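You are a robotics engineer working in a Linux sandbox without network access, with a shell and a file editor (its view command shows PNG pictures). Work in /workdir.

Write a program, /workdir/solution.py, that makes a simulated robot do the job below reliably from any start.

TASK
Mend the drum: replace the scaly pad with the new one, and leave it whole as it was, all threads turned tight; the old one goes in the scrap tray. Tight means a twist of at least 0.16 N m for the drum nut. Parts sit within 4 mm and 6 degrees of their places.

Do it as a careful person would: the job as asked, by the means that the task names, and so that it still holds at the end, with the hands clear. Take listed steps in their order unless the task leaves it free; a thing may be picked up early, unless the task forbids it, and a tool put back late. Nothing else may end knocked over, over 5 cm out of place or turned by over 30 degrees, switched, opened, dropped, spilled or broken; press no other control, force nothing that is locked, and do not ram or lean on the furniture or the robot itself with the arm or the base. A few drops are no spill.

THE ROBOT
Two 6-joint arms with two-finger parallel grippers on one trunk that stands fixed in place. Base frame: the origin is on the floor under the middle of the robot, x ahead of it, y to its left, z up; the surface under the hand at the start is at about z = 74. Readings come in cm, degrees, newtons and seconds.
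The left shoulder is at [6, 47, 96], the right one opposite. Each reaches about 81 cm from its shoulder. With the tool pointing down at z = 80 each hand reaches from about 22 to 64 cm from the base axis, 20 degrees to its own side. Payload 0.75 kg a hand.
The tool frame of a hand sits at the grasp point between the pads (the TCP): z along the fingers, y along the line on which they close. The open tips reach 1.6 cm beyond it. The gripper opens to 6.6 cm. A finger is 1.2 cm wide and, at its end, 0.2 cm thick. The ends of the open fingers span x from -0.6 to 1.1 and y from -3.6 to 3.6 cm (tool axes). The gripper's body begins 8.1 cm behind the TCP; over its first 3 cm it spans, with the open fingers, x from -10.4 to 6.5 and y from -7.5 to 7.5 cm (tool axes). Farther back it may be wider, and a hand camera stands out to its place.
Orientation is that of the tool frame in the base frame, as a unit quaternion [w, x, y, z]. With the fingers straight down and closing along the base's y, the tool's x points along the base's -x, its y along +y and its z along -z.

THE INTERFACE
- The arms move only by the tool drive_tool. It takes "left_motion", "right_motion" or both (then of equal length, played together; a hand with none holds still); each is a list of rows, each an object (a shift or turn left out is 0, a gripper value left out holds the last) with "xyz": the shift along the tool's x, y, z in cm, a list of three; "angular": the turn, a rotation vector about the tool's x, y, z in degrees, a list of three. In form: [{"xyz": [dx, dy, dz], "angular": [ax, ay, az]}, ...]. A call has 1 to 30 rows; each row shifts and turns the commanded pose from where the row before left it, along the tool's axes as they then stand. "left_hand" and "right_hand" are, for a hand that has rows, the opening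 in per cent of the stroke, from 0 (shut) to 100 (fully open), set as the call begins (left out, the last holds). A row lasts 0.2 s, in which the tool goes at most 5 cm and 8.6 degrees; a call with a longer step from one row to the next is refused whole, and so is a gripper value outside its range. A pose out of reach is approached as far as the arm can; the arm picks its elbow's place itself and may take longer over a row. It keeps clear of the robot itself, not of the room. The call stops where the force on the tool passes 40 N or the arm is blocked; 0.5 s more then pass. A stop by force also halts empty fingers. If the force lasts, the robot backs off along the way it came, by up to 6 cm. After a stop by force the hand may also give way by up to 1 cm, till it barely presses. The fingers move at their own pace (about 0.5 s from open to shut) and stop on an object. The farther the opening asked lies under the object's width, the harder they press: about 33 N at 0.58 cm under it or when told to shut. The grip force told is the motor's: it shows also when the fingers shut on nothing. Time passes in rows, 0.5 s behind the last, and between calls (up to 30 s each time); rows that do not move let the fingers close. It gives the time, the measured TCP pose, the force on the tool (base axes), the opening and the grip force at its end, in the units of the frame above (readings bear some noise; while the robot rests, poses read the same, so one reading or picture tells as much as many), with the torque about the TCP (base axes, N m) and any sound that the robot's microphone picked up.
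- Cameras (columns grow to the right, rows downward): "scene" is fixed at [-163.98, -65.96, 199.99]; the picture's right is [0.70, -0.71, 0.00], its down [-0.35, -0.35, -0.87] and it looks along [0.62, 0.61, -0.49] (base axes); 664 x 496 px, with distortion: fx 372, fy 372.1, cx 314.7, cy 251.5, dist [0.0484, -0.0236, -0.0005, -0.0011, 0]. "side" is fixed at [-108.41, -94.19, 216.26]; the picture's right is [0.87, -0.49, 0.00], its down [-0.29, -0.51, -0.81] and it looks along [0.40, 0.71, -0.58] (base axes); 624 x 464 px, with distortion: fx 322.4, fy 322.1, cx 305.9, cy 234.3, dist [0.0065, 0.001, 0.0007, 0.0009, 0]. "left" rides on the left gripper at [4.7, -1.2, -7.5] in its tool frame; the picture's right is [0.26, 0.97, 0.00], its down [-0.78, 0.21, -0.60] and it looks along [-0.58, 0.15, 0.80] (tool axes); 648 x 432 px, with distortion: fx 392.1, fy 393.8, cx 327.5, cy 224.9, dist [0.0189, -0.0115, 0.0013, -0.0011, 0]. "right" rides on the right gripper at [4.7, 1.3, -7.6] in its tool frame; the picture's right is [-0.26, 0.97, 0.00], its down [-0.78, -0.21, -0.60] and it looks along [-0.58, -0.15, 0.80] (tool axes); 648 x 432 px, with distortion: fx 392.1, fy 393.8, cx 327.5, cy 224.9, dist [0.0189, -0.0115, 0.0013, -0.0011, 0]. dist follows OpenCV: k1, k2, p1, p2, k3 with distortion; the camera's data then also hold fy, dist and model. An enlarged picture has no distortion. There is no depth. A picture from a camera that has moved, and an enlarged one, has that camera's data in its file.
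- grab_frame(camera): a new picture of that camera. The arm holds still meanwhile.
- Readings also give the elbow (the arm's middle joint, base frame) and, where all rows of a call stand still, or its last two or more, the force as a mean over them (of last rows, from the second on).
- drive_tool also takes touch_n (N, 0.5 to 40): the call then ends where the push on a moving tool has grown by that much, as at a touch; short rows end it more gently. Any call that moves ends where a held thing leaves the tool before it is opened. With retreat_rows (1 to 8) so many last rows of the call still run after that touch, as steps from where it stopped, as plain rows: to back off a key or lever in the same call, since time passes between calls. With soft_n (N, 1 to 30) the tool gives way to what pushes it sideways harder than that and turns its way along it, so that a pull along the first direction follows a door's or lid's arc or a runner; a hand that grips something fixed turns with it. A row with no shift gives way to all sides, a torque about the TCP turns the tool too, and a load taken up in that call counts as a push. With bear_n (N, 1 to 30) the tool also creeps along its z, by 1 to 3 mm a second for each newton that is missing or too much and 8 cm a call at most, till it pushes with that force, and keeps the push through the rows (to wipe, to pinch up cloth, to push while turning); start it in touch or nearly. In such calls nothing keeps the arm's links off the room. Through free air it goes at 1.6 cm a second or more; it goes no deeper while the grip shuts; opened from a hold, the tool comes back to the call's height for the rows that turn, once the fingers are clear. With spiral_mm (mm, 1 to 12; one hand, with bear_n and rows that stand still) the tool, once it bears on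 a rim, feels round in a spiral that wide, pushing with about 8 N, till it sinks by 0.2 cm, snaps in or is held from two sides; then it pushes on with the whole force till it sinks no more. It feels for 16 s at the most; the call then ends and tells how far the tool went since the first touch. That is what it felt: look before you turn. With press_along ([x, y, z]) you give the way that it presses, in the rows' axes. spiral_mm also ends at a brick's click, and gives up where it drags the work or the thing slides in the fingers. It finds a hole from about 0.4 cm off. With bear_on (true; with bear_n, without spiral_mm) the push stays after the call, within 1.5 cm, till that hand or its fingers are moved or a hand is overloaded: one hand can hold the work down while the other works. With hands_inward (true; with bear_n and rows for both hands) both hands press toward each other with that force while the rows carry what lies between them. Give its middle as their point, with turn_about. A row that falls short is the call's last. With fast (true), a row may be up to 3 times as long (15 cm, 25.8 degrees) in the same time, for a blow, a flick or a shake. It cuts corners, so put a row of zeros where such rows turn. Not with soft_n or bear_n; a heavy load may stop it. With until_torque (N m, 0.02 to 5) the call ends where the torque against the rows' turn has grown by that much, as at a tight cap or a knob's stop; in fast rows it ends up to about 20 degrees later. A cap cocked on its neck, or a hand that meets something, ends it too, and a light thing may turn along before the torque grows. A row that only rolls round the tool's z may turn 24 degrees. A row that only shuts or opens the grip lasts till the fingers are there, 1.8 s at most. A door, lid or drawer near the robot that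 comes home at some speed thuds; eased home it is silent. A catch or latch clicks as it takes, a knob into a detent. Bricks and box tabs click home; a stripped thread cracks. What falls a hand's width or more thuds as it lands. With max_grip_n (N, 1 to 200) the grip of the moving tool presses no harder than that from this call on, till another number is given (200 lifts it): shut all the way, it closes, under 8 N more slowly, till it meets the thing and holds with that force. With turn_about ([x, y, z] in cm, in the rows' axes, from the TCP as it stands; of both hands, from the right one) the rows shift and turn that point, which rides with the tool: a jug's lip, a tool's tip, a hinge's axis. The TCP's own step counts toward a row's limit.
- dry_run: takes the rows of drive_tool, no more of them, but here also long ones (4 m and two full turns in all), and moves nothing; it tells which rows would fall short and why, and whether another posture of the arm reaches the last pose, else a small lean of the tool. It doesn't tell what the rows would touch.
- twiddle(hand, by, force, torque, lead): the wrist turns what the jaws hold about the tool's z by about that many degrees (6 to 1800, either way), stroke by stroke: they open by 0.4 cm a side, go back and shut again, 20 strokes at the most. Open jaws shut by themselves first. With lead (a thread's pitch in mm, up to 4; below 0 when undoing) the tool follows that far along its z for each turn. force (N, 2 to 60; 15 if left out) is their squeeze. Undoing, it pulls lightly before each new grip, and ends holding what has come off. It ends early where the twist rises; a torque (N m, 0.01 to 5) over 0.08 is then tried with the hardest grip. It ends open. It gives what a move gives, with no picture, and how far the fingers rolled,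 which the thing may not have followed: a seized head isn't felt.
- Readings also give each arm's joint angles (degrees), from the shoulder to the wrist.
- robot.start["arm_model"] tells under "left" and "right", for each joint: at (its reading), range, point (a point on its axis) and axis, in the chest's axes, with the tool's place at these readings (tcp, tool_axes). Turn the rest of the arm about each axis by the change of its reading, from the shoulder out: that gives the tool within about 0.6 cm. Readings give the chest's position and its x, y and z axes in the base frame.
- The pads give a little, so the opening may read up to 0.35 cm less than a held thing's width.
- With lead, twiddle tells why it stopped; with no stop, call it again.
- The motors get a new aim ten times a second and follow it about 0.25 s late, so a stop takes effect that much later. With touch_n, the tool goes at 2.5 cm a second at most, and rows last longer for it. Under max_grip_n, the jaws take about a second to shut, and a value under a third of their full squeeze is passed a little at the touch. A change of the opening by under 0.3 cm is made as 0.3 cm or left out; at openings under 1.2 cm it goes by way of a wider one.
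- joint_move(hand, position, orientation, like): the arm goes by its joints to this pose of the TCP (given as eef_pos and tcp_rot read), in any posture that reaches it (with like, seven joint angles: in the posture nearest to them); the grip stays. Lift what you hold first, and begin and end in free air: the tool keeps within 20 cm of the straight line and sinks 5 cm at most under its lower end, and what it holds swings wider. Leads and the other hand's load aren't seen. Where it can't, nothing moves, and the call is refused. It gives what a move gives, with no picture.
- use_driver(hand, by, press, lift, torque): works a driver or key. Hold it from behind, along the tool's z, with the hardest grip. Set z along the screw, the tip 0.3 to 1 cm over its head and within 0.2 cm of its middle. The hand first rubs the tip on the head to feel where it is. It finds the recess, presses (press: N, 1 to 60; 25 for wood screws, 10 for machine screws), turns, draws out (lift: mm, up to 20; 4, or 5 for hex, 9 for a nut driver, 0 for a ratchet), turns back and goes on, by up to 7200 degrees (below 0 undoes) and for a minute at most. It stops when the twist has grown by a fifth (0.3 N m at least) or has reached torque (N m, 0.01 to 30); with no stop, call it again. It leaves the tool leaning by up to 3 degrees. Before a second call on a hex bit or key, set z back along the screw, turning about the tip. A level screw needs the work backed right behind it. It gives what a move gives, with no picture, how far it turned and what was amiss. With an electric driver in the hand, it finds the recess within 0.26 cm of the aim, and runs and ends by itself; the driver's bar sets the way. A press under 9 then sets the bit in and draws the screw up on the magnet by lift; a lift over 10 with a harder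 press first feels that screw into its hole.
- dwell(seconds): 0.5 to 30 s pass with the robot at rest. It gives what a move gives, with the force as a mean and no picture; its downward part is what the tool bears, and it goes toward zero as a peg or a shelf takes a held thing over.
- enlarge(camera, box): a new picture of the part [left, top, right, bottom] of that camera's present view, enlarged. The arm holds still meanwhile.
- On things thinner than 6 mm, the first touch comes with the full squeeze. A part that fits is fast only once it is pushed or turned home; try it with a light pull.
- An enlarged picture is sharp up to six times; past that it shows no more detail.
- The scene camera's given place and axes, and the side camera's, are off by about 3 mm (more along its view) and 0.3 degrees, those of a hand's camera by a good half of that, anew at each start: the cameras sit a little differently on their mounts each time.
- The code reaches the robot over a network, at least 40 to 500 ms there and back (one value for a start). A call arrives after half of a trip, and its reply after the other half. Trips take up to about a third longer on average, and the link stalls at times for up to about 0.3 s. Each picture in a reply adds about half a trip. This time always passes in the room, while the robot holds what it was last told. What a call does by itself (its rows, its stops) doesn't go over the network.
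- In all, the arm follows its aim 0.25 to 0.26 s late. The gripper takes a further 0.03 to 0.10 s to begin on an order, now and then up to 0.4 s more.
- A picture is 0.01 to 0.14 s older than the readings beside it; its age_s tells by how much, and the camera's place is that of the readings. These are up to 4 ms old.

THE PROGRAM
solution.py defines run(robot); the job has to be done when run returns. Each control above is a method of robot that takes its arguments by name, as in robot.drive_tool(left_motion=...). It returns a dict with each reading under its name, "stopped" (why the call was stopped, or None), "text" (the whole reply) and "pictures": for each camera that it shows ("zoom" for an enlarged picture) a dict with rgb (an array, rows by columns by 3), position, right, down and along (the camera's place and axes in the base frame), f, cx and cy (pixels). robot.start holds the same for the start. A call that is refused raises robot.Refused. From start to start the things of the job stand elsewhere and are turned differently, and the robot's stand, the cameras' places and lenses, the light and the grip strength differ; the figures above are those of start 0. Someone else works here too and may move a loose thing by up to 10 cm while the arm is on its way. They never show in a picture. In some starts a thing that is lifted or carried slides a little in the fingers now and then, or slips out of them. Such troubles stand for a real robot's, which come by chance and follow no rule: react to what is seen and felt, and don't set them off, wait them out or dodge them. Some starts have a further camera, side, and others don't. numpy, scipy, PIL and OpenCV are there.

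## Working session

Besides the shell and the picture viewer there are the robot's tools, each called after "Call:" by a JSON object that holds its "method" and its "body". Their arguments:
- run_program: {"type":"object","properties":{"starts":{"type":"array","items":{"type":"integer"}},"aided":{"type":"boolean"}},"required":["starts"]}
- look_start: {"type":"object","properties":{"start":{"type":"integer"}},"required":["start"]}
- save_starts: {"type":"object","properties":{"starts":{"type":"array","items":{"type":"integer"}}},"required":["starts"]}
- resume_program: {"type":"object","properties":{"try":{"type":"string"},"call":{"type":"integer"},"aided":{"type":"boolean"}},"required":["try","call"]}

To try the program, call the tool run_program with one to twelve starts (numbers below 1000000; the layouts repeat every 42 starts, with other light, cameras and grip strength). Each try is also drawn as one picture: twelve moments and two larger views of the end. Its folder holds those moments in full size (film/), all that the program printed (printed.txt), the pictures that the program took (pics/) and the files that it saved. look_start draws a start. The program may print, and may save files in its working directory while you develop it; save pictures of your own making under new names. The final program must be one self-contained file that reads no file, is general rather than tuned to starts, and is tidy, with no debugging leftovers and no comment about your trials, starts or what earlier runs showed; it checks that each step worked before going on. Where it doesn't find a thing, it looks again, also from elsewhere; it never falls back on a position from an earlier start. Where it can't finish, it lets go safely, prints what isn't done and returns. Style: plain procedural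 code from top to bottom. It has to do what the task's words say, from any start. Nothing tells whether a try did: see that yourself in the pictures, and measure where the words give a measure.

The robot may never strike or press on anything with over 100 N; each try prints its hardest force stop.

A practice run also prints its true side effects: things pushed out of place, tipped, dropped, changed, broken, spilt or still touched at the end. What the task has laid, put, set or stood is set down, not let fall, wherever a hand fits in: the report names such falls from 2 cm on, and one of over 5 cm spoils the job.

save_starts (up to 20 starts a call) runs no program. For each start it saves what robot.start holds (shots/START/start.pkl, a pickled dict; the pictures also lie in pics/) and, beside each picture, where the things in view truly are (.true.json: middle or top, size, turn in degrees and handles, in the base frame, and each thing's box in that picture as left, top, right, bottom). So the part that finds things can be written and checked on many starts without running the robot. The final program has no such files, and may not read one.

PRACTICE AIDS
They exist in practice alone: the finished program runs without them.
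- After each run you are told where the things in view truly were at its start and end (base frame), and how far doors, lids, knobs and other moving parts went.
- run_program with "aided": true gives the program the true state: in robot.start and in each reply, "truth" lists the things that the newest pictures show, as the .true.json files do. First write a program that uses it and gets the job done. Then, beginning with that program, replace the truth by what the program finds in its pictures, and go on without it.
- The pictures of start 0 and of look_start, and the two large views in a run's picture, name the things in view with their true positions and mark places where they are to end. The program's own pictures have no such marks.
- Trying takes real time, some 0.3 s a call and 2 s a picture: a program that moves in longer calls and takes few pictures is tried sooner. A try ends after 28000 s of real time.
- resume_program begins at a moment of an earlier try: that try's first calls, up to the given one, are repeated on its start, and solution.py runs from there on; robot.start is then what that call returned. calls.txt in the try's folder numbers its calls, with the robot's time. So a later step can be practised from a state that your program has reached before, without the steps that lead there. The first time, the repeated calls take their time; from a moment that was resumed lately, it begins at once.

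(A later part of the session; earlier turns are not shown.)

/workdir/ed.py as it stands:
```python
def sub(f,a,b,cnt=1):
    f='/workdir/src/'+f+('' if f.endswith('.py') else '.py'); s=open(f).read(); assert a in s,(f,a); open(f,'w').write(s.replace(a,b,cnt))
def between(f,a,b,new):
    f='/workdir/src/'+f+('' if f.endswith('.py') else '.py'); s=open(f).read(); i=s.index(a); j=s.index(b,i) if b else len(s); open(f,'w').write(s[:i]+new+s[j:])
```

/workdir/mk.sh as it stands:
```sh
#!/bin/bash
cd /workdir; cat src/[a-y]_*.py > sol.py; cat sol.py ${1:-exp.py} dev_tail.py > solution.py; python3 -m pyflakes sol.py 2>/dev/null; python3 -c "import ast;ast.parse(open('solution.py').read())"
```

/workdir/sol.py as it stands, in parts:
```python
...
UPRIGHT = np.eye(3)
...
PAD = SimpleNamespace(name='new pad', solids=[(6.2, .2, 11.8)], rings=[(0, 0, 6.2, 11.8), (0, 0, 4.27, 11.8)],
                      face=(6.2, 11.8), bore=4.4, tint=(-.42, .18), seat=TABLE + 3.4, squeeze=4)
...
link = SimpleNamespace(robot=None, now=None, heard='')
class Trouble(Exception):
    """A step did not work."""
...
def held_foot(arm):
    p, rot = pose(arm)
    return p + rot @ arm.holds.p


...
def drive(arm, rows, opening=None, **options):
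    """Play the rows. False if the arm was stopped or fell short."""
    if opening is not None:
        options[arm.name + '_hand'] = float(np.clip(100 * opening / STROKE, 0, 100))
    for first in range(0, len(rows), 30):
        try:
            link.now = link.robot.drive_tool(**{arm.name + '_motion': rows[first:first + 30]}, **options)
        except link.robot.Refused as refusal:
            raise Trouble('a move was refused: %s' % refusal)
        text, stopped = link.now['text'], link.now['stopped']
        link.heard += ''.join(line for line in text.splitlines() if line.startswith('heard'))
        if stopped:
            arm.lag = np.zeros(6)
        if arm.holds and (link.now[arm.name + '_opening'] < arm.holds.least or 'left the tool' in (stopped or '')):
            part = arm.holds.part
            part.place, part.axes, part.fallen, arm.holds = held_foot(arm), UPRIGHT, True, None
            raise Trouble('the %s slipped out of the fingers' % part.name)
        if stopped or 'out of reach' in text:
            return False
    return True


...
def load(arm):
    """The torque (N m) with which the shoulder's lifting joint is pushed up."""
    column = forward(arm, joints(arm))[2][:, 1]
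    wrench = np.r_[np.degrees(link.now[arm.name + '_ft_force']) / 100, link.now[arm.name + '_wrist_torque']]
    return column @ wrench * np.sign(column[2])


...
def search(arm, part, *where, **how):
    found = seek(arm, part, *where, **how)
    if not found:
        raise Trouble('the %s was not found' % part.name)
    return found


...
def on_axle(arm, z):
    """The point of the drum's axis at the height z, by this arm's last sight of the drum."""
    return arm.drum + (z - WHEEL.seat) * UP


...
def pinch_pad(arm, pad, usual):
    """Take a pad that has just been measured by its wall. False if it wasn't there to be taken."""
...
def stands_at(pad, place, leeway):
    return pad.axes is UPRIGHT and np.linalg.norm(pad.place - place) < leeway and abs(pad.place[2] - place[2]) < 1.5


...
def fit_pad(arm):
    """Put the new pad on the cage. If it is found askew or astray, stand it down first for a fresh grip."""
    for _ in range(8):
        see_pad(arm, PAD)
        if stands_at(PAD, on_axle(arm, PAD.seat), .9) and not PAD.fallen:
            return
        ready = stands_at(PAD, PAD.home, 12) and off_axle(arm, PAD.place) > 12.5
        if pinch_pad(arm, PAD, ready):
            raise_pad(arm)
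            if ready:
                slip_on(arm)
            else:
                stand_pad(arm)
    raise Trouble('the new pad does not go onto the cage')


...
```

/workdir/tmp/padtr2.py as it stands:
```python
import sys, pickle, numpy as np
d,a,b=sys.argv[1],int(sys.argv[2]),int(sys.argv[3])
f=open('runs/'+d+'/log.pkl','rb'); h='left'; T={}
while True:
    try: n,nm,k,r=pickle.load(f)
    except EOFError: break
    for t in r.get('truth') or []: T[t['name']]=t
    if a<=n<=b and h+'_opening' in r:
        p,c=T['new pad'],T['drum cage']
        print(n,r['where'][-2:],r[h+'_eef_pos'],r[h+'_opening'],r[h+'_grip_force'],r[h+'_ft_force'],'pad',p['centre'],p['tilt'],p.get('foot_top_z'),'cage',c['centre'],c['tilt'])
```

View /workdir/runs/054_start72/film.png

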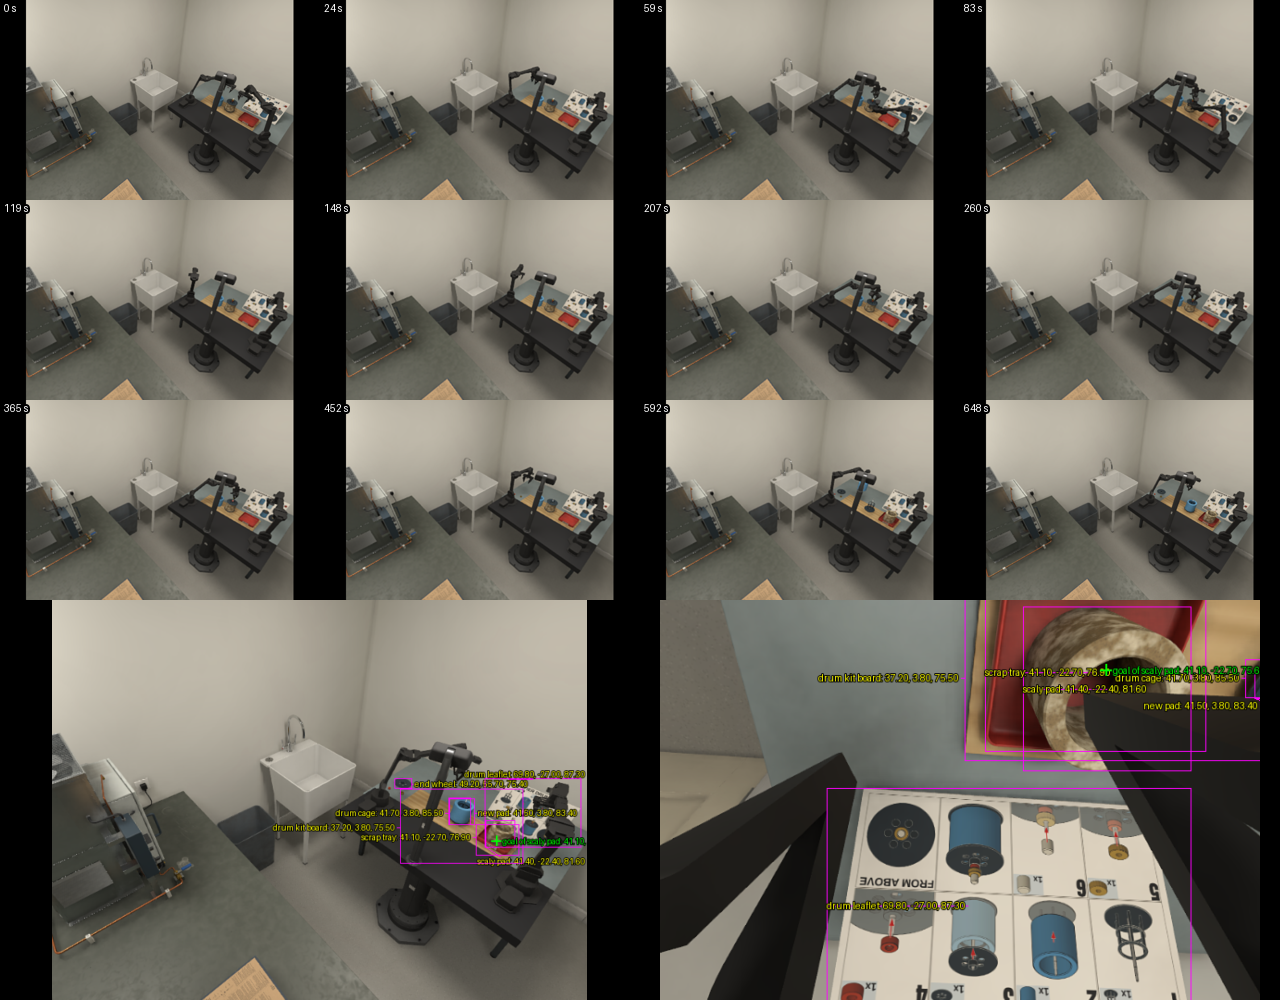

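```bash
cd /workdir && python3 tmp/padtr2.py 054_start72 347 367; python3 ev.py 054; python3 tmp/swing.py 054 | cut -c1-260; grep -h "slide \+->\|dive \[left,1.50,3.30\]" runs/054_*/notes.txt | grep "3.30"
```

```text
347 ['pinch_pad', 'settle'] [44.14, 25.37, 87.22] 3.3 0.0 [0.2, 0.5, 1.5] pad [40.8, 21.6, 81.2] 0 [75.2, 87.2] cage [41.7, 3.8, 85.5] 0
348 ['pinch_pad', 'grip'] [44.14, 25.47, 87.09] 1.79 9.1 [-0.7, -0.2, 0.7] pad [40.8, 21.7, 81.2] 0 [75.2, 87.2] cage [41.7, 3.8, 85.5] 0
349 ['raise_pad', 'travel'] [44.3, 25.41, 94.58] 1.51 9.3 [-0.3, 0.2, -3.4] pad [40.9, 21.5, 88.7] 1 [82.5, 94.9] cage [41.7, 3.8, 85.5] 0
350 ['raise_pad', 'travel'] [44.38, 25.83, 111.65] 1.3 7.1 [-3.0, 0.7, -3.1] pad [40.9, 21.8, 105.8] 0 [99.8, 111.9] cage [41.7, 3.8, 85.5] 0
351 ['slip_on', 'travel'] [45.16, 7.42, 112.19] 1.27 6.0 [-3.7, 4.2, -4.1] pad [41.7, 3.5, 106.3] 1 [100.2, 112.3] cage [41.7, 3.8, 85.5] 0
352 ['slip_on', 'travel'] [45.28, 7.56, 101.18] 1.17 8.1 [-0.2, -1.2, 1.4] pad [41.8, 3.7, 95.1] 1 [89.0, 101.2] cage [41.7, 3.8, 85.5] 0
353 ['slip_on', 'settle'] [45.21, 7.46, 100.46] 1.14 7.4 [0.5, -1.0, 1.8] pad [41.7, 3.6, 94.4] 1 [88.3, 100.6] cage [41.7, 3.8, 85.5] 0
354 ['slip_on', 'settle'] [45.25, 7.61, 100.11] 1.14 7.2 [0.7, -1.0, 2.0] pad [41.7, 3.8, 94.0] 1 [87.9, 100.2] cage [41.7, 3.8, 85.5] 0
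355 ['slip_on', 'dive'] [45.27, 7.67, 99.82] 1.14 7.2 [0.0, -0.5, 1.6] pad [41.7, 3.8, 93.8] 1 [87.6, 99.9] cage [41.7, 3.8, 85.5] 0
356 ['slip_on', 'dive'] [45.23, 7.79, 99.36] 1.14 7.1 [-1.3, 1.0, 0.7] pad [41.7, 4.0, 93.3] 1 [87.1, 99.4] cage [41.7, 3.8, 85.5] 0
357 ['slip_on', 'dive'] [45.31, 7.75, 99.31] 1.12 7.4 [-0.6, 1.2, 1.4] pad [41.7, 4.0, 93.2] 1 [87.1, 99.4] cage [41.7, 3.8, 85.5] 0
358 ['slip_on', 'dive'] [45.44, 7.82, 99.18] 1.14 7.3 [-2.5, 2.1, 2.7] pad [41.8, 4.0, 93.2] 0 [87.2, 99.2] cage [41.7, 3.8, 85.5] 0
359 ['slip_on', 'dive'] [45.56, 7.9, 99.07] 1.17 8.4 [-2.3, 3.0, 4.3] pad [41.9, 4.0, 93.2] 1 [87.0, 99.3] cage [41.7, 3.8, 85.5] 0
360 ['slip_on', 'ease'] [45.59, 7.95, 99.02] 1.17 7.6 [-1.0, 2.1, 2.2] pad [41.9, 4.0, 93.2] 1 [87.0, 99.4] cage [41.7, 3.8, 85.5] 0
361 ['slip_on', 'ease'] [45.58, 7.95, 99.02] 1.17 7.7 [0.6, 0.4, 0.5] pad [41.9, 4.0, 93.2] 1 [87.0, 99.4] cage [41.7, 3.8, 85.5] 0
362 ['slip_on', 'grip'] [45.56, 7.95, 99.02] 1.64 1.8 [0.2, 0.0, 0.7] pad [41.9, 4.0, 93.2] 1 [87.0, 99.3] cage [41.7, 3.8, 85.5] 0
363 ['slide', 'travel'] [45.54, 7.9, 99.05] 1.35 32.4 [0.8, 0.9, 2.1] pad [41.8, 4.1, 93.2] 1 [87.0, 99.4] cage [41.7, 3.8, 85.5] 0
364 ['free_hand', 'grip'] [45.39, 7.83, 99.04] 2.34 0.1 [-1.2, 0.8, -1.0] pad [41.5, 3.8, 83.4] 0 [77.4, 89.4] cage [41.7, 3.8, 85.5] 0
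365 ['free_hand', 'travel'] [45.54, 7.86, 101.52] 2.34 0.1 [0.6, 0.4, -2.5] pad [41.5, 3.8, 83.4] 0 [77.4, 89.4] cage [41.7, 3.8, 85.5] 0
366 ['see_pad', 'travel'] [31.94, 12.18, 114.29] 6.6 0.1 [-2.5, 3.6, -4.1] pad [41.5, 3.8, 83.4] 0 [77.4, 89.4] cage [41.7, 3.8, 85.5] 0
054_start33 JUMP new pad 306 -> 307 [36.3 15.1 81.2] [34.4 14.7 81.2] tilt 0 tcp dist 21.4 -> 11.4 ['pinch_pad', 'travel']
054_start33 JUMP new pad 307 -> 308 [34.4 14.7 81.2] [28.8 14.  81.2] tilt 0 tcp dist 12.4 -> 11.6 ['pinch_pad', 'settle']
054_start33 SLIDE new pad 337 [0.22 0.83 1.  ] tilt 5 4 ['slip_on', 'slide', 'settle']
054_start62 JUMP drum nut 410 -> 443 [ 35.1 -63.   74.7] [ 41.4 -64.7  74.7] tilt 0 tcp dist 63.1 -> 2.7 ['hover', 'travel']
054_start69 JUMP end wheel 379 -> 381 [49.3 56.3 75.4] [44.3 57.5 75.4] tilt 0 tcp dist 11.1 -> 3.6 ['hover', 'travel']
054_start72 DROP drum nut 168 [41.5  4.  93.9] [41.9  3.2 94. ] tilt 2 ['park', 'unscrew', 'roll'] stopped in row 8 (left hand): the held thing left the tool; the commanded pose is now the measured one
054_start72 LEFT 168 ['park', 'unscrew', 'roll']
054_start72 LEFT 363 ['slip_on', 'slide', 'travel']
054_start73 SLIDE new pad 330 [-0.05  0.72  1.04] tilt 7 4 ['slip_on', 'slide', 'settle']
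054_start73 JUMP end wheel 353 -> 355 [49.1 58.6 75.4] [53.8 55.2 75.4] tilt 0 tcp dist 11.2 -> 3.8 ['hover', 'travel']
054_start74 JUMP new pad 312 -> 313 [41.4 12.6 81.2] [39.5 17.5 81.2] tilt 0 tcp dist 10.7 -> 10.2 ['pinch_pad', 'settle']
054/143 pitch 43 rel0 [ 0.15 -4.05 -5.75] grip [-0.06 -0.05  0.14] op 1.89 | up [ 0.28 -0.71  0.36] t2 g6.6 | down [ 0.23 -0.63 -0.05] t2 off [0.5 0. ] | end z 93.2
054/33 pitch 38 rel0 [ 0.38 -5.44 -6.06] grip [ 0.07 -0.07  0.11] op 1.81 | up [ 0.5  -0.13  0.23] t1 g7.0 | down [ 0.46 -0.5   0.31] t0 off [ 0.  -0.2] | end z 93.2
054/59 pitch 43 rel0 [ 0.26 -4.11 -5.74] grip [-0.21 -0.05  0.18] op 1.88 | up [ 0.19 -0.67  0.41] t2 g7.2 | down [-0.04 -0.57 -0.01] t2 off [0.4 0.1] | end z 93.2
054/62 pitch 45 rel0 [ 0.26 -4.76 -5.86] grip [-0.18  0.08  0.01] op 1.86 | up [-0.45 -0.18 -0.12] t1 g5.2 | down [ 0.08  0.03 -0.36] t1 off [ 0.3 -0.2] | end z 93.2
054/67 pitch 39 rel0 [ 0.4  -5.46 -5.95] grip [-0.43  0.3   0.11] op 1.80 | up [-0.23  0.21  0.04] t1 g5.4 | down [-0.05 -0.   -0.12] t2 off [0.3 0.4] | end z 93.2
054/68 pitch 28 rel0 [ 0.39 -4.81 -5.85] grip [-0.02 -0.07  0.1 ] op 1.82 | up [-0.04 -0.39  0.11] t0 g7.2 | down [-0.26 -0.38  0.06] t1 off [0.2 0. ] | end z 93.1
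054/69 pitch 30 rel0 [ 0.18 -5.2  -6.43] grip [-0.05 -0.16  0.09] op 1.76 | up [-0.3  -0.01  0.03] t0 g8.0 | down [ 0.04  0.32 -0.14] t2 off [0.1 0.4] | end z 93.1
054/70 pitch 31 rel0 [ 0.19 -5.73 -6.44] grip [0.12 0.23 0.17] op 1.73 | up [0.1  0.51 0.07] t1 g7.7 | down [0.26 0.5  0.12] t1 off [0. 0.] | end z 93.1
054/71 pitch 34 rel0 [ 0.55 -6.33 -6.82] grip [-0.01  0.01  0.12] op 1.76 | up [0.46 0.96 0.03] t1 g7.8 | down [1.13 0.56 0.64] t1 off [0. 0.] | end z 93.2
054/72 pitch 29 rel0 [ 0.34 -5.03 -6.02] grip [-0.03 -0.    0.13] op 1.79 | up [-0.01 -0.29  0.17] t0 g7.1 | down [-0.12 -0.17 -0.06] t1 off [ 0.1 -0.1] | end z 93.2
054/73 pitch 30 rel0 [ 0.15 -5.4  -6.06] grip [-0.25  0.25  0.19] op 1.62 | up [-0.27  0.22 -0.1 ] t0 g6.5 | down [-0.31  0.56 -0.26] t1 off [0.1 0.2] | end z 93.1
054/74 pitch 40 rel0 [ 0.25 -5.85 -6.53] grip [0.01 0.08 0.09] op 1.86 | up [0.4  0.37 0.25] t1 g5.7 | down [ 0.8  -0.19  0.45] t0 off [ 0.1 -0.3] | end z 93.1
 333  487.5   dive [left,1.50,3.30] -> False (3) [45.56 -2.93 89.7 ] load 3.9
 351  572.6   dive [left,1.50,3.30] -> False (4) [41.4  -2.75 89.56] load 4.4
 331  553.7   dive [left,1.50,3.30] -> False (3) [45.73 -2.74 89.76] load 3.5
 341  459.1   dive [left,1.50,3.30] -> False (3) [45.32 -2.66 89.67] load 3.5
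 334  535.9   dive [left,1.50,3.30] -> False (3) [41.32 -2.82 89.86] load 3.5
 343  585.5   dive [left,1.50,3.30] -> False (5) [49.47 12.78 89.38] load 4.1
 367  604.9   dive [left,1.50,3.30] -> False (4) [44.66  7.8  89.66] load 3.4
 365  547.9   dive [left,1.50,3.30] -> False (6) [39.64  2.02 88.9 ] load 3.3
 348  600.3   dive [left,1.50,3.30] -> False (4) [44.91  7.91 89.48] load 3.4
 342  626.4   dive [left,1.50,3.30] -> False (5) [39.63 13.02 89.52] load 3.3
 353  497.0   dive [left,1.50,3.30] -> False (3) [40.6  -3.12 89.81] load 3.7
```

```bash
cd /workdir && cat > tmp/left.py <<'EOF'
import sys, glob, pickle, numpy as np
def recs(d):
    f=open(d+'/log.pkl','rb')
    while True:
        try: yield pickle.load(f)
        except EOFError: return
for run in sys.argv[1:]:
  for d in sorted(glob.glob('runs/%s_start*'%run)):
    prev=None; flag=None
    try:
      for n,name,k,r in recs(d):
        if name!='drive_tool': continue
        if flag: print('   next', r[flag+'_opening'], r[flag+'_grip_force'], r['where'][-2:]); flag=None
        if 'left the tool' in (r.get('stopped') or ''):
            h='left' if 'left_motion' in k else 'right'; flag=h
            print(d[5:], n, r['where'][-4:], prev[h+'_opening'], prev[h+'_grip_force'], '->', r[h+'_opening'], r[h+'_grip_force'], end='')
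        prev=r
    except Exception as e: print(d, e)
EOF
python3 tmp/left.py 036 042 046 049 054
```

```text
036_start11 452 ['mount', 'put_on', 'thread_on', 'travel'] 2.7 32.6 -> 0.0 24.6   next 0.0 24.3 ['free_hand', 'travel']
036_start23 162 ['park', 'unscrew', 'roll'] 2.74 32.9 -> 0.0 25.5   next 0.0 25.2 ['free_hand', 'travel']
036_start23 377 ['mount', 'pick_up', 'travel'] 2.27 32.6 -> 0.0 26.4   next 0.0 25.9 ['free_hand', 'travel']
036_start26 140 ['park', 'unscrew', 'roll'] 2.72 32.8 -> 0.0 23.7   next 0.0 23.0 ['free_hand', 'travel']
036_start27 368 ['mount', 'pick_up', 'travel'] 2.24 33.0 -> 0.0 23.2   next 0.0 22.5 ['free_hand', 'travel']
036_start28 145 ['park', 'unscrew', 'roll'] 2.88 33.6 -> 0.0 25.7   next 0.0 26.2 ['free_hand', 'travel']
036_start30 144 ['park', 'unscrew', 'roll'] 2.84 32.5 -> 0.0 26.2   next 0.0 25.2 ['free_hand', 'travel']
036_start32 196 ['park', 'set_down', 'travel'] 2.07 32.6 -> 0.0 19.4   next 0.0 19.4 ['free_hand', 'travel']
042_start145 248 ['park', 'set_down', 'travel'] 2.28 33.5 -> 0.0 22.3   next 0.0 22.5 ['free_hand', 'travel']
042_start145 378 ['mount', 'pick_up', 'travel'] 2.24 32.7 -> 0.0 23.0   next 0.0 22.8 ['free_hand', 'travel']
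042_start33 402 ['mount', 'put_on', 'thread_on', 'travel'] 2.05 32.4 -> 0.0 20.2   next 0.0 20.8 ['free_hand', 'travel']
042_start35 318 ['fit_pad', 'slip_on', 'slide', 'settle'] 1.48 0.9 -> 0.0 11.9   next 0.0 12.6 ['free_hand', 'travel']
042_start36 662 ['mount', 'put_on', 'thread_on', 'travel'] 1.5 31.9 -> 0.0 26.1   next 0.0 26.1 ['free_hand', 'travel']
042_start37 211 ['park', 'set_down', 'travel'] 2.06 32.7 -> 0.0 19.9   next 0.0 19.3 ['free_hand', 'travel']
046_start26 446 ['mount', 'put_on', 'thread_on', 'travel'] 2.69 33.6 -> 0.0 26.0   next 0.0 25.7 ['free_hand', 'travel']
046_start35 310 ['fit_pad', 'raise_pad', 'travel'] 1.69 1.0 -> 0.0 11.0   next 0.0 11.4 ['free_hand', 'travel']
046_start47 273 ['scrap_pad', 'raise_pad', 'slide', 'travel'] 1.87 9.8 -> 0.0 11.7   next 0.0 11.8 ['free_hand', 'travel']
046_start47 292 ['scrap_pad', 'raise_pad', 'slide', 'travel'] 1.93 0.3 -> 0.0 26.0   next 0.0 25.7 ['free_hand', 'travel']
046_start47 311 ['scrap_pad', 'raise_pad', 'slide', 'travel'] 1.94 0.0 -> 0.0 22.2   next 0.0 22.3 ['free_hand', 'travel']
049_start61 264 ['park', 'set_down', 'travel'] 2.28 33.0 -> 0.0 25.1   next 0.0 25.2 ['free_hand', 'travel']
049_start61 457 ['mount', 'put_on', 'thread_on', 'travel'] 2.04 0.2 -> 0.0 20.0   next 0.0 20.0 ['free_hand', 'travel']
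049_start63 402 ['mount', 'put_on', 'thread_on', 'travel'] 1.96 32.9 -> 0.0 21.3   next 0.0 21.2 ['free_hand', 'travel']
049_start65 484 ['mount', 'pick_up', 'travel'] 2.87 32.7 -> 0.0 25.7   next 0.0 25.9 ['free_hand', 'travel']
049_start66 237 ['park', 'set_down', 'travel'] 1.99 32.8 -> 0.0 19.8   next 0.0 19.7 ['free_hand', 'travel']
054_start72 168 ['park', 'unscrew', 'roll'] 2.86 33.6 -> 0.0 24.1   next 0.0 24.0 ['free_hand', 'travel']
054_start72 363 ['fit_pad', 'slip_on', 'slide', 'travel'] 1.64 1.8 -> 1.35 32.4   next 2.34 0.1 ['free_hand', 'grip']
```

```bash
cd /workdir && python3 tmp/padtr2.py 054_start33 330 352 | cut -c1-150; python3 tmp/padtr2.py 054_start73 324 343 | cut -c1-150; python3 - <<'EOF'
import pickle
f=open('runs/054_start72/log.pkl','rb')
while True:
    n,nm,k,r=pickle.load(f)
    if n in (362,363): print(n,k,'\n',r['text'][:900])
    if n>363: break
EOF
```

```text
330 ['slip_on', 'dive'] [41.12, -2.08, 98.82] 1.16 7.2 [-0.5, 1.6, 4.0] pad [36.6, -6.2, 93.2] 1 [87.1, 99.3] cage [36.5, -6.0, 85.5] 0
331 ['slip_on', 'ease'] [41.15, -2.05, 98.79] 1.16 8.0 [-0.1, 1.9, 1.6] pad [36.6, -6.2, 93.2] 1 [87.0, 99.3] cage [36.5, -6.0, 85.5] 0
332 ['slip_on', 'ease'] [41.16, -2.02, 98.78] 1.16 7.7 [2.2, -1.4, 1.3] pad [36.6, -6.2, 93.2] 1 [87.0, 99.3] cage [36.5, -6.0, 85.5] 0
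333 ['slip_on', 'ease'] [41.15, -1.98, 98.77] 1.16 8.0 [1.7, -1.3, 0.3] pad [36.6, -6.1, 93.2] 1 [87.0, 99.4] cage [36.5, -6.0, 85.5] 0
334 ['slip_on', 'grip'] [41.16, -1.95, 98.77] 1.59 0.9 [3.6, -3.0, 0.2] pad [36.7, -6.1, 93.2] 1 [87.0, 99.4] cage [36.5, -6.0, 85.5] 0
335 ['slide', 'travel'] [41.53, -2.06, 98.2] 1.65 2.9 [3.5, 0.3, 5.6] pad [36.7, -6.2, 93.0] 4 [86.4, 99.6] cage [36.5, -6.1, 85.5] 0
336 ['slide', 'settle'] [41.75, -1.82, 98.04] 1.73 6.4 [4.8, 1.3, 10.4] pad [36.9, -6.1, 93.0] 5 [86.3, 99.7] cage [36.5, -6.1, 85.5] 0
337 ['slide', 'settle'] [39.85, -2.48, 96.02] 1.94 3.2 [2.3, -1.2, 2.1] pad [35.6, -6.3, 90.1] 4 [83.6, 96.5] cage [36.0, -6.1, 85.8] 3
338 ['slide', 'travel'] [40.33, -2.31, 95.62] 1.97 3.8 [3.6, -7.1, 0.0] pad [36.1, -6.2, 89.7] 4 [83.1, 96.2] cage [36.5, -6.1, 85.6] 1
339 ['slide', 'settle'] [40.84, -2.21, 96.11] 1.94 3.2 [2.9, -4.4, 0.1] pad [36.4, -6.1, 90.4] 2 [84.2, 96.6] cage [36.5, -6.0, 85.5] 0
340 ['slide', 'settle'] [40.88, -2.03, 96.05] 1.92 2.4 [0.4, -1.5, 0.0] pad [36.4, -6.0, 90.4] 1 [84.3, 96.5] cage [36.5, -6.1, 85.5] 0
341 ['slide', 'travel'] [41.1, -2.23, 95.28] 1.92 2.1 [0.2, -0.9, 2.4] pad [36.5, -6.2, 89.7] 0 [83.7, 95.8] cage [36.5, -6.1, 85.5] 0
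342 ['slide', 'settle'] [41.1, -2.13, 94.99] 1.92 2.6 [0.1, -2.5, 2.0] pad [36.5, -6.1, 89.4] 1 [83.4, 95.5] cage [36.5, -6.1, 85.5] 0
343 ['slide', 'travel'] [41.16, -2.1, 93.4] 1.92 2.4 [0.7, -0.9, 1.5] pad [36.5, -6.1, 87.8] 1 [81.7, 93.9] cage [36.5, -6.1, 85.5] 0
344 ['slide', 'settle'] [41.08, -1.95, 93.23] 1.92 2.3 [4.1, -5.4, -0.4] pad [36.5, -6.0, 87.7] 1 [81.6, 93.8] cage [36.5, -6.1, 85.5] 0
345 ['slide', 'travel'] [40.95, -2.06, 92.39] 1.92 2.2 [1.1, 0.1, 2.1] pad [36.4, -6.2, 86.7] 1 [80.7, 92.8] cage [36.5, -6.1, 85.5] 0
346 ['slide', 'travel'] [40.91, -2.02, 90.94] 1.92 2.1 [1.0, -1.0, 2.3] pad [36.4, -6.1, 85.3] 1 [79.1, 91.4] cage [36.5, -6.1, 85.5] 0
347 ['slide', 'travel'] [41.01, -2.14, 89.46] 1.92 1.8 [1.7, -0.1, 0.9] pad [36.4, -6.2, 83.8] 0 [77.8, 89.8] cage [36.5, -6.1, 85.5] 0
348 ['slip_on', 'dive'] [40.97, -2.02, 89.05] 1.92 2.0 [0.3, 0.8, 3.2] pad [36.4, -6.1, 83.4] 0 [77.4, 89.4] cage [36.5, -6.1, 85.5] 0
349 ['slip_on', 'dive'] [41.02, -2.11, 89.07] 1.92 2.3 [1.2, 0.8, 4.3] pad [36.4, -6.2, 83.4] 0 [77.4, 89.4] cage [36.5, -6.1, 85.5] 0
350 ['slip_on', 'dive'] [41.03, -2.11, 89.05] 1.92 1.6 [-1.0, 3.3, 4.9] pad [36.4, -6.2, 83.4] 0 [77.4, 89.4] cage [36.5, -6.1, 85.5] 0
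351 ['slip_on', 'dive'] [41.07, -2.13, 89.0] 1.94 2.8 [-0.6, 2.4, 7.4] pad [36.4, -6.2, 83.4] 0 [77.4, 89.4] cage [36.5, -6.1, 85.5] 0
352 ['slip_on', 'ease'] [41.09, -2.09, 88.96] 1.92 2.4 [1.0, 1.6, 5.4] pad [36.4, -6.1, 83.4] 0 [77.4, 89.5] cage [36.5, -6.0, 85.5] 0
324 ['slip_on', 'dive'] [39.87, 12.57, 99.53] 1.22 5.7 [-1.3, 3.1, 3.0] pad [36.3, 9.2, 93.3] 1 [87.1, 99.4] cage [36.5, 9.0, 85.5] 0
325 ['slip_on', 'dive'] [39.89, 12.57, 99.47] 1.19 6.0 [-1.3, 2.5, 4.9] pad [36.3, 9.2, 93.2] 1 [87.1, 99.4] cage [36.6, 8.9, 85.6] 1
326 ['slip_on', 'ease'] [39.88, 12.73, 99.39] 1.22 6.1 [0.6, -0.4, 1.2] pad [36.3, 9.2, 93.2] 1 [87.1, 99.4] cage [36.5, 9.0, 85.5] 0
327 ['slip_on', 'grip'] [39.86, 12.68, 99.38] 1.65 1.0 [-0.4, 0.9, 1.3] pad [36.3, 9.2, 93.1] 2 [86.9, 99.3] cage [36.5, 9.0, 85.5] 0
328 ['slide', 'travel'] [40.52, 12.51, 98.55] 1.72 4.5 [4.5, 0.4, 7.0] pad [36.7, 8.8, 92.9] 6 [86.2, 99.5] cage [36.4, 8.9, 85.6] 1
329 ['slide', 'settle'] [40.4, 12.68, 98.38] 1.75 5.2 [4.4, 0.4, 6.5] pad [36.6, 8.9, 92.9] 7 [86.1, 99.6] cage [36.1, 8.8, 85.7] 3
330 ['slide', 'settle'] [38.83, 12.22, 97.49] 1.85 3.4 [2.1, -0.9, 1.8] pad [35.7, 8.8, 91.1] 4 [84.4, 97.7] cage [36.2, 8.8, 85.7] 2
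331 ['slide', 'travel'] [39.39, 12.25, 96.5] 1.85 4.1 [-0.5, -0.4, 1.0] pad [36.1, 8.9, 90.1] 4 [83.6, 96.7] cage [36.4, 9.0, 85.5] 0
332 ['slide', 'settle'] [39.81, 12.54, 96.77] 1.85 3.8 [2.1, -4.1, 0.0] pad [36.5, 9.2, 90.5] 3 [84.0, 96.9] cage [36.7, 9.1, 85.6] 2
333 ['slide', 'travel'] [39.86, 12.45, 95.26] 1.82 3.3 [1.0, -1.3, 0.5] pad [36.4, 9.1, 89.1] 1 [83.0, 95.2] cage [36.5, 9.0, 85.5] 0
334 ['slide', 'travel'] [39.88, 12.54, 94.15] 1.82 2.9 [-0.1, -1.2, 1.8] pad [36.4, 9.1, 88.1] 1 [81.9, 94.3] cage [36.5, 9.0, 85.5] 0
335 ['slide', 'travel'] [39.81, 12.51, 92.84] 1.82 3.5 [-0.5, -0.5, 1.7] pad [36.4, 9.0, 86.8] 2 [80.5, 93.0] cage [36.5, 9.0, 85.5] 0
336 ['slide', 'travel'] [39.81, 12.48, 91.5] 1.82 3.3 [-0.7, -1.2, 2.2] pad [36.4, 9.0, 85.4] 2 [79.2, 91.7] cage [36.5, 9.0, 85.5] 0
337 ['slide', 'travel'] [39.84, 12.49, 90.28] 1.85 2.9 [0.7, -1.0, 1.8] pad [36.4, 9.0, 84.2] 2 [78.0, 90.4] cage [36.5, 9.0, 85.5] 0
338 ['slip_on', 'dive'] [39.81, 12.6, 89.97] 1.85 3.9 [0.2, -1.3, 1.3] pad [36.4, 9.1, 83.9] 2 [77.6, 90.2] cage [36.5, 9.1, 85.5] 0
339 ['slip_on', 'dive'] [39.85, 12.6, 89.72] 1.85 3.9 [0.5, -1.6, 2.7] pad [36.4, 9.1, 83.7] 2 [77.4, 90.0] cage [36.5, 9.1, 85.5] 0
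340 ['slip_on', 'dive'] [39.79, 12.62, 89.6] 1.85 4.6 [-0.2, -0.9, 4.4] pad [36.4, 9.1, 83.6] 2 [77.3, 89.8] cage [36.5, 9.1, 85.5] 0
341 ['slip_on', 'dive'] [39.85, 12.58, 89.58] 1.85 4.1 [-1.2, 0.0, 6.8] pad [36.4, 9.0, 83.5] 2 [77.3, 89.8] cage [36.5, 9.1, 85.5] 0
342 ['slip_on', 'dive'] [39.9, 12.56, 89.55] 1.85 4.3 [-2.2, 1.9, 7.1] pad [36.5, 9.0, 83.5] 2 [77.3, 89.7] cage [36.5, 9.1, 85.5] 0
343 ['slip_on', 'ease'] [39.83, 12.54, 89.53] 1.85 3.3 [0.9, -1.4, 5.1] pad [36.4, 9.0, 83.5] 1 [77.3, 89.7] cage [36.5, 9.1, 85.5] 0
362 {'left_motion': [{}, {}, {}], 'max_grip_n': 3, 'left_hand': 24.242424242424242} 
 clock: 610.7
left_eef_pos: [45.56, 7.95, 99.02]
left_tcp_rot: [0.232, 0.392, 0.886, -0.084]
left_ft_force: [0.2, 0.0, 0.7]
left_mean force: [-0.15, 0.74, 0.24]
left_wrist_torque: [-0.05, -0.03, 0.03]
left_opening: 1.64
left_grip_force: 1.8
left_joint angles: [44.8, 21.4, 0.0, 78.6, -0.5, 51.5, -2.8]
left_elbow: [17.71, 35.4, 121.8]
right_eef_pos: [35.61, -36.94, 110.19]
right_tcp_rot: [-0.003, -0.179, 0.983, -0.03]
right_ft_force: [0.4, 1.0, 0.2]
right_mean force: [0.73, 0.27, 0.18]
right_wrist_torque: [0.02, 0.01, 0.01]
right_opening: 6.6
right_grip_force: 0.0
right_joint angles: [20.9, -7.8, 0.0, 90.9, -3.4, 97.9, -0.2]
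right_elbow: [7.7, -46.32, 126.48]
left joints allow a turn about the tool's z of: [170.0, -170.0]
chest position: [0.0, -0.02, 96.01]
chest axes: [[1.0, 0.0, 0.0], [0.0, 1.0, 0.0], [0.0, 0.0, 1.0]]
363 {'left_motion': [{'xyz': [0.19798269427316675, -0.6460381148382159, 0.40522549673063646], 'angular': [0.06586021387785349, -0.23294991298031953, 0.7402355780463793]}, {'xyz': [0.2642983532698748, -0.20236952005176714, 0.4981808800223952], 'angular': [0.011152271964528893, -0.12075795154146048, 0.15261822207050704]}, {'xyz': [0.3126027158669523, -0.20649503993473853, 0.5846832262551372], 'angular': [0.015496307164236653, -0.018002077681174917, 0.15425010826820465]}]} 
 clock: 611.5
left_eef_pos: [45.54, 7.9, 99.05]
left_tcp_rot: [0.233, 0.394, 0.885, -0.084]
left_ft_force: [0.8, 0.9, 2.1]
left_wrist_torque: [0.04, 0.13, -0.04]
left_opening: 1.35
left_grip_force: 32.4
left_joint angles: [44.8, 21.4, 0.0, 78.6, -0.6, 51.5, -2.8]
left_elbow: [17.71, 35.4, 121.8]
right_eef_pos: [35.61, -36.94, 110.2]
right_tcp_rot: [-0.003, -0.179, 0.983, -0.03]
right_ft_force: [0.3, 0.5, 0.1]
right_wrist_torque: [-0.01, -0.03, -0.02]
right_opening: 6.6
right_grip_force: 0.1
right_joint angles: [20.9, -7.8, 0.0, 90.9, -3.4, 97.9, -0.2]
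right_elbow: [7.69, -46.39, 126.5]
left joints allow a turn about the tool's z of: [170.0, -170.0]
chest position: [0.0, -0.02, 96.01]
chest axes: [[1.0, 0.0, 0.0], [0.0, 1.0, 0.0], [0.0, 0.0, 1.0]]
stopped in row 1 (left hand): the held thing left the tool; the commanded pose is now the measured one
```

```bash
cd /workdir && cat > tmp/swing2.py <<'EOF'
import sys, glob, pickle, numpy as np
from scipy.spatial.transform import Rotation
np.set_printoptions(precision=2, suppress=True)
def recs(d):
    f=open(d+'/log.pkl','rb')
    while True:
        try: yield pickle.load(f)
        except EOFError: return
def tp(r):
    w,x,y,z=r['left_tcp_rot']; return np.array(r['left_eef_pos']),Rotation.from_quat([x,y,z,w]).as_matrix()
rows=[]
for run in sys.argv[1:]:
  for d in sorted(glob.glob('runs/%s_start*'%run)):
    T={}; over=None; ct=0; fz=0; ops=[]; pt=0
    for n,name,k,r in recs(d):
        for t in r.get('truth') or []: T[t['name']]=t
        if name!='drive_tool': continue
        if 'slip_on' not in r['where']:
            if over: break
            continue
        p,R=tp(r); t=T['new pad']; c=np.array(t['centre']); cg=T['drum cage']
        fwd=R[:,2]*[1,1,0]; fwd/=np.linalg.norm(fwd); side=np.cross([0,0,1],fwd)
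        if 'slide' not in r['where'] and c[2]>93.5:
            o=c-cg['centre']; over=(np.degrees(np.arccos(-R[2,2])), t['tilt'], o@fwd, o@side, r['left_opening'])
        elif over and c[2]>86:
            ct=max(ct,cg['tilt']); fz=max(fz,r['left_ft_force'][2]); pt=max(pt,t['tilt'])
    if over: rows.append(over+(pt,ct,fz,c[2],d[5:]))
for r in sorted(rows): print('pitch %.0f tilt %2d fwd %5.2f side %5.2f op %.2f | maxtilt %2d cage %d fz %4.1f z %.1f %s'%r)
EOF
python3 tmp/swing2.py 036 042 046 049 054
```

```text
pitch 28 tilt  2 fwd  0.04 side  0.22 op 1.68 | maxtilt  8 cage 3 fz  9.3 z 83.4 049_start55
pitch 28 tilt  3 fwd  0.28 side  0.03 op 1.68 | maxtilt  6 cage 2 fz  6.1 z 83.4 049_start66
pitch 28 tilt  0 fwd -0.06 side  0.08 op 1.15 | maxtilt  4 cage 1 fz  5.5 z 83.4 054_start68
pitch 29 tilt  5 fwd -0.21 side  0.46 op 1.68 | maxtilt  5 cage 0 fz  5.8 z 83.4 046_start26
pitch 29 tilt  3 fwd -0.42 side -0.06 op 1.66 | maxtilt  3 cage 0 fz  3.6 z 83.4 046_start39
pitch 29 tilt 10 fwd  0.36 side  1.02 op 1.68 | maxtilt  6 cage 0 fz  8.0 z 83.4 042_start145
pitch 29 tilt  1 fwd -0.15 side  0.13 op 1.65 | maxtilt  4 cage 3 fz  4.6 z 83.4 049_start61
pitch 29 tilt  1 fwd -0.09 side  0.20 op 1.60 | maxtilt  5 cage 0 fz  6.8 z 83.4 049_start56
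pitch 29 tilt  3 fwd -0.28 side -0.04 op 1.66 | maxtilt  6 cage 1 fz  4.5 z 83.4 042_start39
pitch 29 tilt  3 fwd  0.14 side  0.02 op 1.66 | maxtilt  6 cage 2 fz  6.4 z 83.4 049_start63
pitch 29 tilt  1 fwd -0.07 side  0.07 op 1.64 | maxtilt  5 cage 1 fz  7.1 z 83.4 042_start37
pitch 29 tilt  1 fwd  0.00 side  0.00 op 1.59 | maxtilt  6 cage 1 fz  5.6 z 83.4 042_start142
pitch 29 tilt  1 fwd -0.14 side -0.01 op 1.66 | maxtilt  4 cage 1 fz  3.3 z 83.4 046_start46
pitch 29 tilt  2 fwd  0.14 side  0.02 op 1.67 | maxtilt  5 cage 0 fz  5.5 z 83.4 042_start34
pitch 29 tilt  2 fwd  0.14 side  0.00 op 1.66 | maxtilt  7 cage 3 fz  6.2 z 83.4 046_start45
pitch 30 tilt  1 fwd  0.10 side -0.20 op 1.21 | maxtilt  7 cage 2 fz  4.8 z 83.4 054_start71
pitch 30 tilt  1 fwd  0.00 side  0.00 op 1.14 | maxtilt  1 cage 0 fz  4.3 z 93.2 054_start72
pitch 30 tilt  1 fwd -0.04 side  0.28 op 1.61 | maxtilt  7 cage 1 fz  6.8 z 83.4 046_start48
pitch 30 tilt  1 fwd  0.07 side  0.07 op 1.57 | maxtilt  1 cage 0 fz  2.4 z 83.4 046_start50
pitch 30 tilt  2 fwd  0.03 side  0.22 op 1.56 | maxtilt  6 cage 2 fz  5.7 z 83.4 049_start58
pitch 30 tilt  1 fwd -0.35 side  0.08 op 1.22 | maxtilt  7 cage 3 fz  7.0 z 83.4 054_start73
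pitch 30 tilt  2 fwd  0.22 side -0.05 op 1.69 | maxtilt  7 cage 2 fz  5.9 z 83.4 042_start36
pitch 30 tilt  1 fwd  0.06 side  0.08 op 1.02 | maxtilt  7 cage 3 fz  4.5 z 83.4 054_start70
pitch 31 tilt  1 fwd -0.21 side  0.07 op 1.22 | maxtilt  5 cage 1 fz  5.9 z 83.4 054_start69
pitch 31 tilt  1 fwd -0.09 side  0.21 op 1.53 | maxtilt  3 cage 0 fz  4.6 z 83.4 046_start47
pitch 31 tilt 40 fwd -5.31 side  1.89 op 1.54 | maxtilt 53 cage 8 fz  4.2 z 82.4 042_start35
pitch 32 tilt  1 fwd -0.07 side  0.07 op 1.58 | maxtilt  6 cage 2 fz  5.2 z 83.4 046_start35
pitch 32 tilt  1 fwd -0.15 side  0.14 op 1.57 | maxtilt  5 cage 1 fz  7.4 z 83.4 049_start60
pitch 32 tilt  1 fwd  0.00 side  0.00 op 1.59 | maxtilt  6 cage 2 fz  6.0 z 83.4 049_start65
pitch 32 tilt  3 fwd  0.13 side  0.15 op 1.58 | maxtilt  5 cage 1 fz  6.7 z 83.4 042_start144
pitch 32 tilt  1 fwd  0.07 side  0.07 op 1.55 | maxtilt  5 cage 3 fz  4.8 z 83.4 046_start49
pitch 34 tilt  1 fwd  0.09 side  0.30 op 1.70 | maxtilt  5 cage 1 fz  6.8 z 83.4 042_start33
pitch 35 tilt  2 fwd -0.04 side  0.28 op 1.60 | maxtilt  4 cage 1 fz  4.1 z 83.4 042_start38
pitch 37 tilt  5 fwd  0.51 side  0.37 op 1.76 | maxtilt  3 cage 0 fz  8.1 z 83.4 049_start64
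pitch 37 tilt  1 fwd  0.28 side  0.05 op 1.27 | maxtilt  5 cage 3 fz 10.4 z 83.4 054_start33
pitch 37 tilt  6 fwd  0.67 side  0.63 op 1.76 | maxtilt  6 cage 0 fz  8.0 z 83.4 046_start33
pitch 38 tilt  2 fwd  0.03 side  0.22 op 1.24 | maxtilt  3 cage 1 fz  4.5 z 83.4 054_start67
pitch 38 tilt  0 fwd  0.22 side -0.02 op 1.27 | maxtilt  4 cage 0 fz  4.8 z 83.4 054_start74
pitch 38 tilt  2 fwd  0.10 side  0.30 op 1.65 | maxtilt  6 cage 3 fz  6.6 z 83.4 046_start43
pitch 39 tilt  2 fwd  0.25 side  0.19 op 1.74 | maxtilt  5 cage 2 fz  5.6 z 83.4 049_start57
pitch 39 tilt  3 fwd  0.34 side  0.12 op 1.76 | maxtilt  3 cage 0 fz  2.6 z 83.4 046_start44
pitch 42 tilt  8 fwd  0.90 side  0.27 op 1.79 | maxtilt  3 cage 0 fz  8.4 z 83.4 042_start143
pitch 43 tilt  5 fwd  0.60 side  0.41 op 1.74 | maxtilt  4 cage 0 fz  5.1 z 83.4 042_start146
pitch 43 tilt  6 fwd  0.63 side  0.13 op 1.76 | maxtilt 17 cage 1 fz 10.2 z 91.4 049_start59
pitch 43 tilt  2 fwd  0.35 side  0.10 op 1.26 | maxtilt  5 cage 2 fz  3.7 z 83.4 054_start59
pitch 44 tilt  2 fwd  0.33 side  0.24 op 1.27 | maxtilt  3 cage 1 fz  3.9 z 83.4 054_start143
pitch 45 tilt  1 fwd  0.22 side -0.05 op 1.27 | maxtilt  4 cage 0 fz  6.8 z 83.4 054_start62
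pitch 46 tilt  8 fwd  0.63 side  0.14 op 1.68 | maxtilt 11 cage 1 fz 13.0 z 91.1 049_start62
```

```bash
cd /workdir && python3 - <<'EOF'
import pickle, cv2, numpy as np
f=open('runs/054_start72/log.pkl','rb'); ims=[]
while True:
    n,nm,k,r=pickle.load(f)
    if n in (347,354,362,364):
        print(n,[ {k:v for k,v in t.items() if k not in('box',)} for t in r.get('truth') or [] if t['name'] in('new pad','drum cage')], list(r.get('pictures',{})))
    if n>364: break
EOF
ls runs/054_start72/ runs/054_start72/film | head -40; cat lib.py | head -40
```

```text
347 [{'name': 'new pad', 'centre': [40.8, 21.6, 81.2], 'size': [12.4, 12.4, 12.0], 'yaw': 179.0, 'tilt': 0, 'foot_top_z': [75.2, 87.2]}, {'name': 'drum cage', 'centre': [41.7, 3.8, 85.5], 'size': [13.6, 13.6, 20.2], 'yaw': -91.0, 'tilt': 0, 'foot_top_z': [75.4, 95.6]}] []
354 [{'name': 'new pad', 'centre': [41.7, 3.8, 94.0], 'size': [12.4, 12.4, 12.0], 'yaw': 175.0, 'tilt': 1, 'foot_top_z': [87.9, 100.2]}, {'name': 'drum cage', 'centre': [41.7, 3.8, 85.5], 'size': [13.6, 13.6, 20.2], 'yaw': -91.0, 'tilt': 0, 'foot_top_z': [75.4, 95.6]}] []
362 [{'name': 'new pad', 'centre': [41.9, 4.0, 93.2], 'size': [12.4, 12.4, 12.0], 'yaw': 175.0, 'tilt': 1, 'foot_top_z': [87.0, 99.3]}, {'name': 'drum cage', 'centre': [41.7, 3.8, 85.5], 'size': [13.6, 13.6, 20.2], 'yaw': -91.0, 'tilt': 0, 'foot_top_z': [75.4, 95.6]}] []
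364 [{'name': 'new pad', 'centre': [41.5, 3.8, 83.4], 'size': [12.4, 12.4, 12.0], 'yaw': 174.0, 'tilt': 0, 'foot_top_z': [77.4, 89.4]}, {'name': 'drum cage', 'centre': [41.7, 3.8, 85.5], 'size': [13.6, 13.6, 20.2], 'yaw': -91.0, 'tilt': 0, 'foot_top_z': [75.4, 95.6]}] []
runs/054_start72/:
calls.txt
film
film.png
log.pkl
notes.txt
pics
printed.txt
solution.py

runs/054_start72/film:
00_0s.png
01_24s.png
02_59s.png
03_83s.png
04_119s.png
05_148s.png
06_207s.png
07_260s.png
08_365s.png
09_452s.png
10_592s.png
11_648s.png
import sys, pickle, json
from dev import readlog, sheet, plot, Image
import glob
for f in sorted(glob.glob('/workdir/src/[a-y]_*.py')): exec(compile(open(f).read(), f, 'exec'))
np.set_printoptions(precision=2, suppress=True, linewidth=200)
def decode(p):
    p=dict(p)
    if p['rgb'].ndim<3: p['rgb']=cv2.imdecode(p['rgb'],1)
    return p
def boot(start):
    link.now=start; A={}
    for h in ('left','right'):
        A[h]=new_arm(h,start); A[h].ok=calibrate_camera(A[h],decode(start['pictures'][h]))
    return A
def frames(d):
    last=None; out={}
    for n,name,k,r in readlog(d):
        if 'left_eef_pos' in r: last=r
        if name=='grab_frame' and k['camera'] in ('left','right'): out[n]=(k['camera'],r['pictures'][k['camera']],last,{t['name']:t for t in r.get('truth',[])})
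    return out
def vw(A,fr):
    link.now=fr[2]; return view_of(A[fr[0]],decode(fr[1]))
def overlay(view,items,s=1):
    im=np.clip((view.image/16)**2,0,255); im=255*(im/255)**.75
    im[view.covered>0]=im[view.covered>0]*.7+[25,0,25]; im=cv2.resize(im.astype(np.uint8),None,fx=s,fy=s,interpolation=cv2.INTER_CUBIC)
    for shape,f in items:
        if f is None: continue
        P,T=outline(shape,np.linalg.solve(f.rot,view.eye-f.p),view.focal[0]); P=f.p+P@f.rot.T; T=T@f.rot.T; uv=project(view,P); d,cl,_=find_edges(view,P,T,2)
        for (u,v),dd,c in zip(uv,d,cl):
            if 0<=u<648 and 0<=v<432 and not view.covered[int(v),int(u)]: cv2.circle(im,(int((u+.5)*s),int((v+.5)*s)),1,(0,255,0) if abs(dd)<1 and c>2.5 else (255,0,0),-1)
    return im
def tiles(ims,labels,cols,scale=1,out='tmp/m.png'):
    T=[]
    for im,l in zip(ims,labels):
        t=cv2.resize(im,None,fx=scale,fy=scale,interpolation=cv2.INTER_AREA); cv2.putText(t,str(l),(4,14),0,.5,(255,255,0),1); T.append(t)
    while len(T)%cols: T.append(T[0]*0)
    Image.fromarray(np.vstack([np.hstack(T[i:i+cols]) for i in range(0,len(T),cols)])).save(out)

def bundle(items,build,x0,sig,names,iters=3,play=(3,3,5)):
    """items: (view,key,fitresult); build(x,key)->shape. Linearised bundle with free poses."""
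```

```bash
cd /workdir && cat > /tmp/e.py <<'EOF'
from ed import *
sub('b_arm','''        if arm.holds and (link.now[arm.name + '_opening'] < arm.holds.least or 'left the tool' in (stopped or '')):
            part = arm.holds.part
            part.place, part.axes, part.fallen, arm.holds = held_foot(arm), UPRIGHT, True, None
            raise Trouble('the %s slipped out of the fingers' % part.name)
''','''        if arm.holds and link.now[arm.name + '_opening'] < arm.holds.least:
            part = arm.holds.part
            part.place, part.axes, part.fallen, arm.holds = held_foot(arm), UPRIGHT, True, None
            raise Trouble('the %s slipped out of the fingers' % part.name)
        if arm.holds and 'left the tool' in (stopped or ''):
            raise Trouble('the %s came loose in the fingers' % arm.holds.part.name)
''')
sub('i_pads','''        if pinch_pad(arm, PAD, ready):
''','''        if pinch_pad(arm, PAD, ready or stands_at(PAD, on_axle(arm, PAD.seat), 2)):
''')
EOF
PYTHONPATH=. python3 /tmp/e.py; ./mk.sh
for d in runs/054_start* runs/049_start*; do python3 - $d <<'EOF'
import sys,re,pickle,numpy as np
d=sys.argv[1]; L=[l for l in open(d+'/notes.txt') if 'locate_pad [_,new pad]' in l]
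n=int(L[-1].split()[0]); p=np.array(re.search(r'<\[(.*?)\]',L[-1]).group(1).split(),float) if '<' in L[-1] else None
f=open(d+'/log.pkl','rb')
while True:
    m,nm,k,r=pickle.load(f)
    if m==n: break
if p is not None: print(d[5:], np.round(p-np.r_[r['arms']['left']['drum'][:2],77.4],2), len(L))
EOF
done
```

```text
054_start143 [-0.07 -0.13  0.04] 2
054_start33 [-0.05 -0.36  0.05] 4
054_start59 [ 0.06 -0.12  0.13] 2
054_start62 [-0.06 -0.21  0.02] 2
054_start67 [-0.02 -0.23  0.03] 2
054_start68 [ 0.22 -0.33 -0.02] 2
054_start69 [ 0.05 -0.32 -0.03] 2
054_start70 [ 0.05 -0.03  0.07] 2
054_start71 [ 0.29 -0.28 -0.04] 2
054_start72 [-0.05  0.06  0.03] 6
054_start73 [ 0.14 -0.27 -0.02] 2
054_start74 [-0.1  -0.05  0.05] 4
049_start55 [ 0.11 -0.01 -0.05] 2
049_start56 [-0.05 -0.04 -0.1 ] 4
049_start57 [-0.22  0.01 -0.02] 2
049_start58 [ 0.08 -0.18  0.03] 2
049_start59 [ 2.26 -1.98 -0.27] 16
049_start60 [-0.02 -0.25 -0.04] 2
049_start61 [ 0.04 -0.13  0.04] 2
049_start62 [-0.07 -0.14  0.01] 4
049_start63 [-0.03 -0.17 -0.05] 2
049_start64 [ 0.01 -0.21  0.07] 2
049_start65 [-0.02 -0.11  0.03] 2
049_start66 [-0.04 -0.06 -0.01] 2
```

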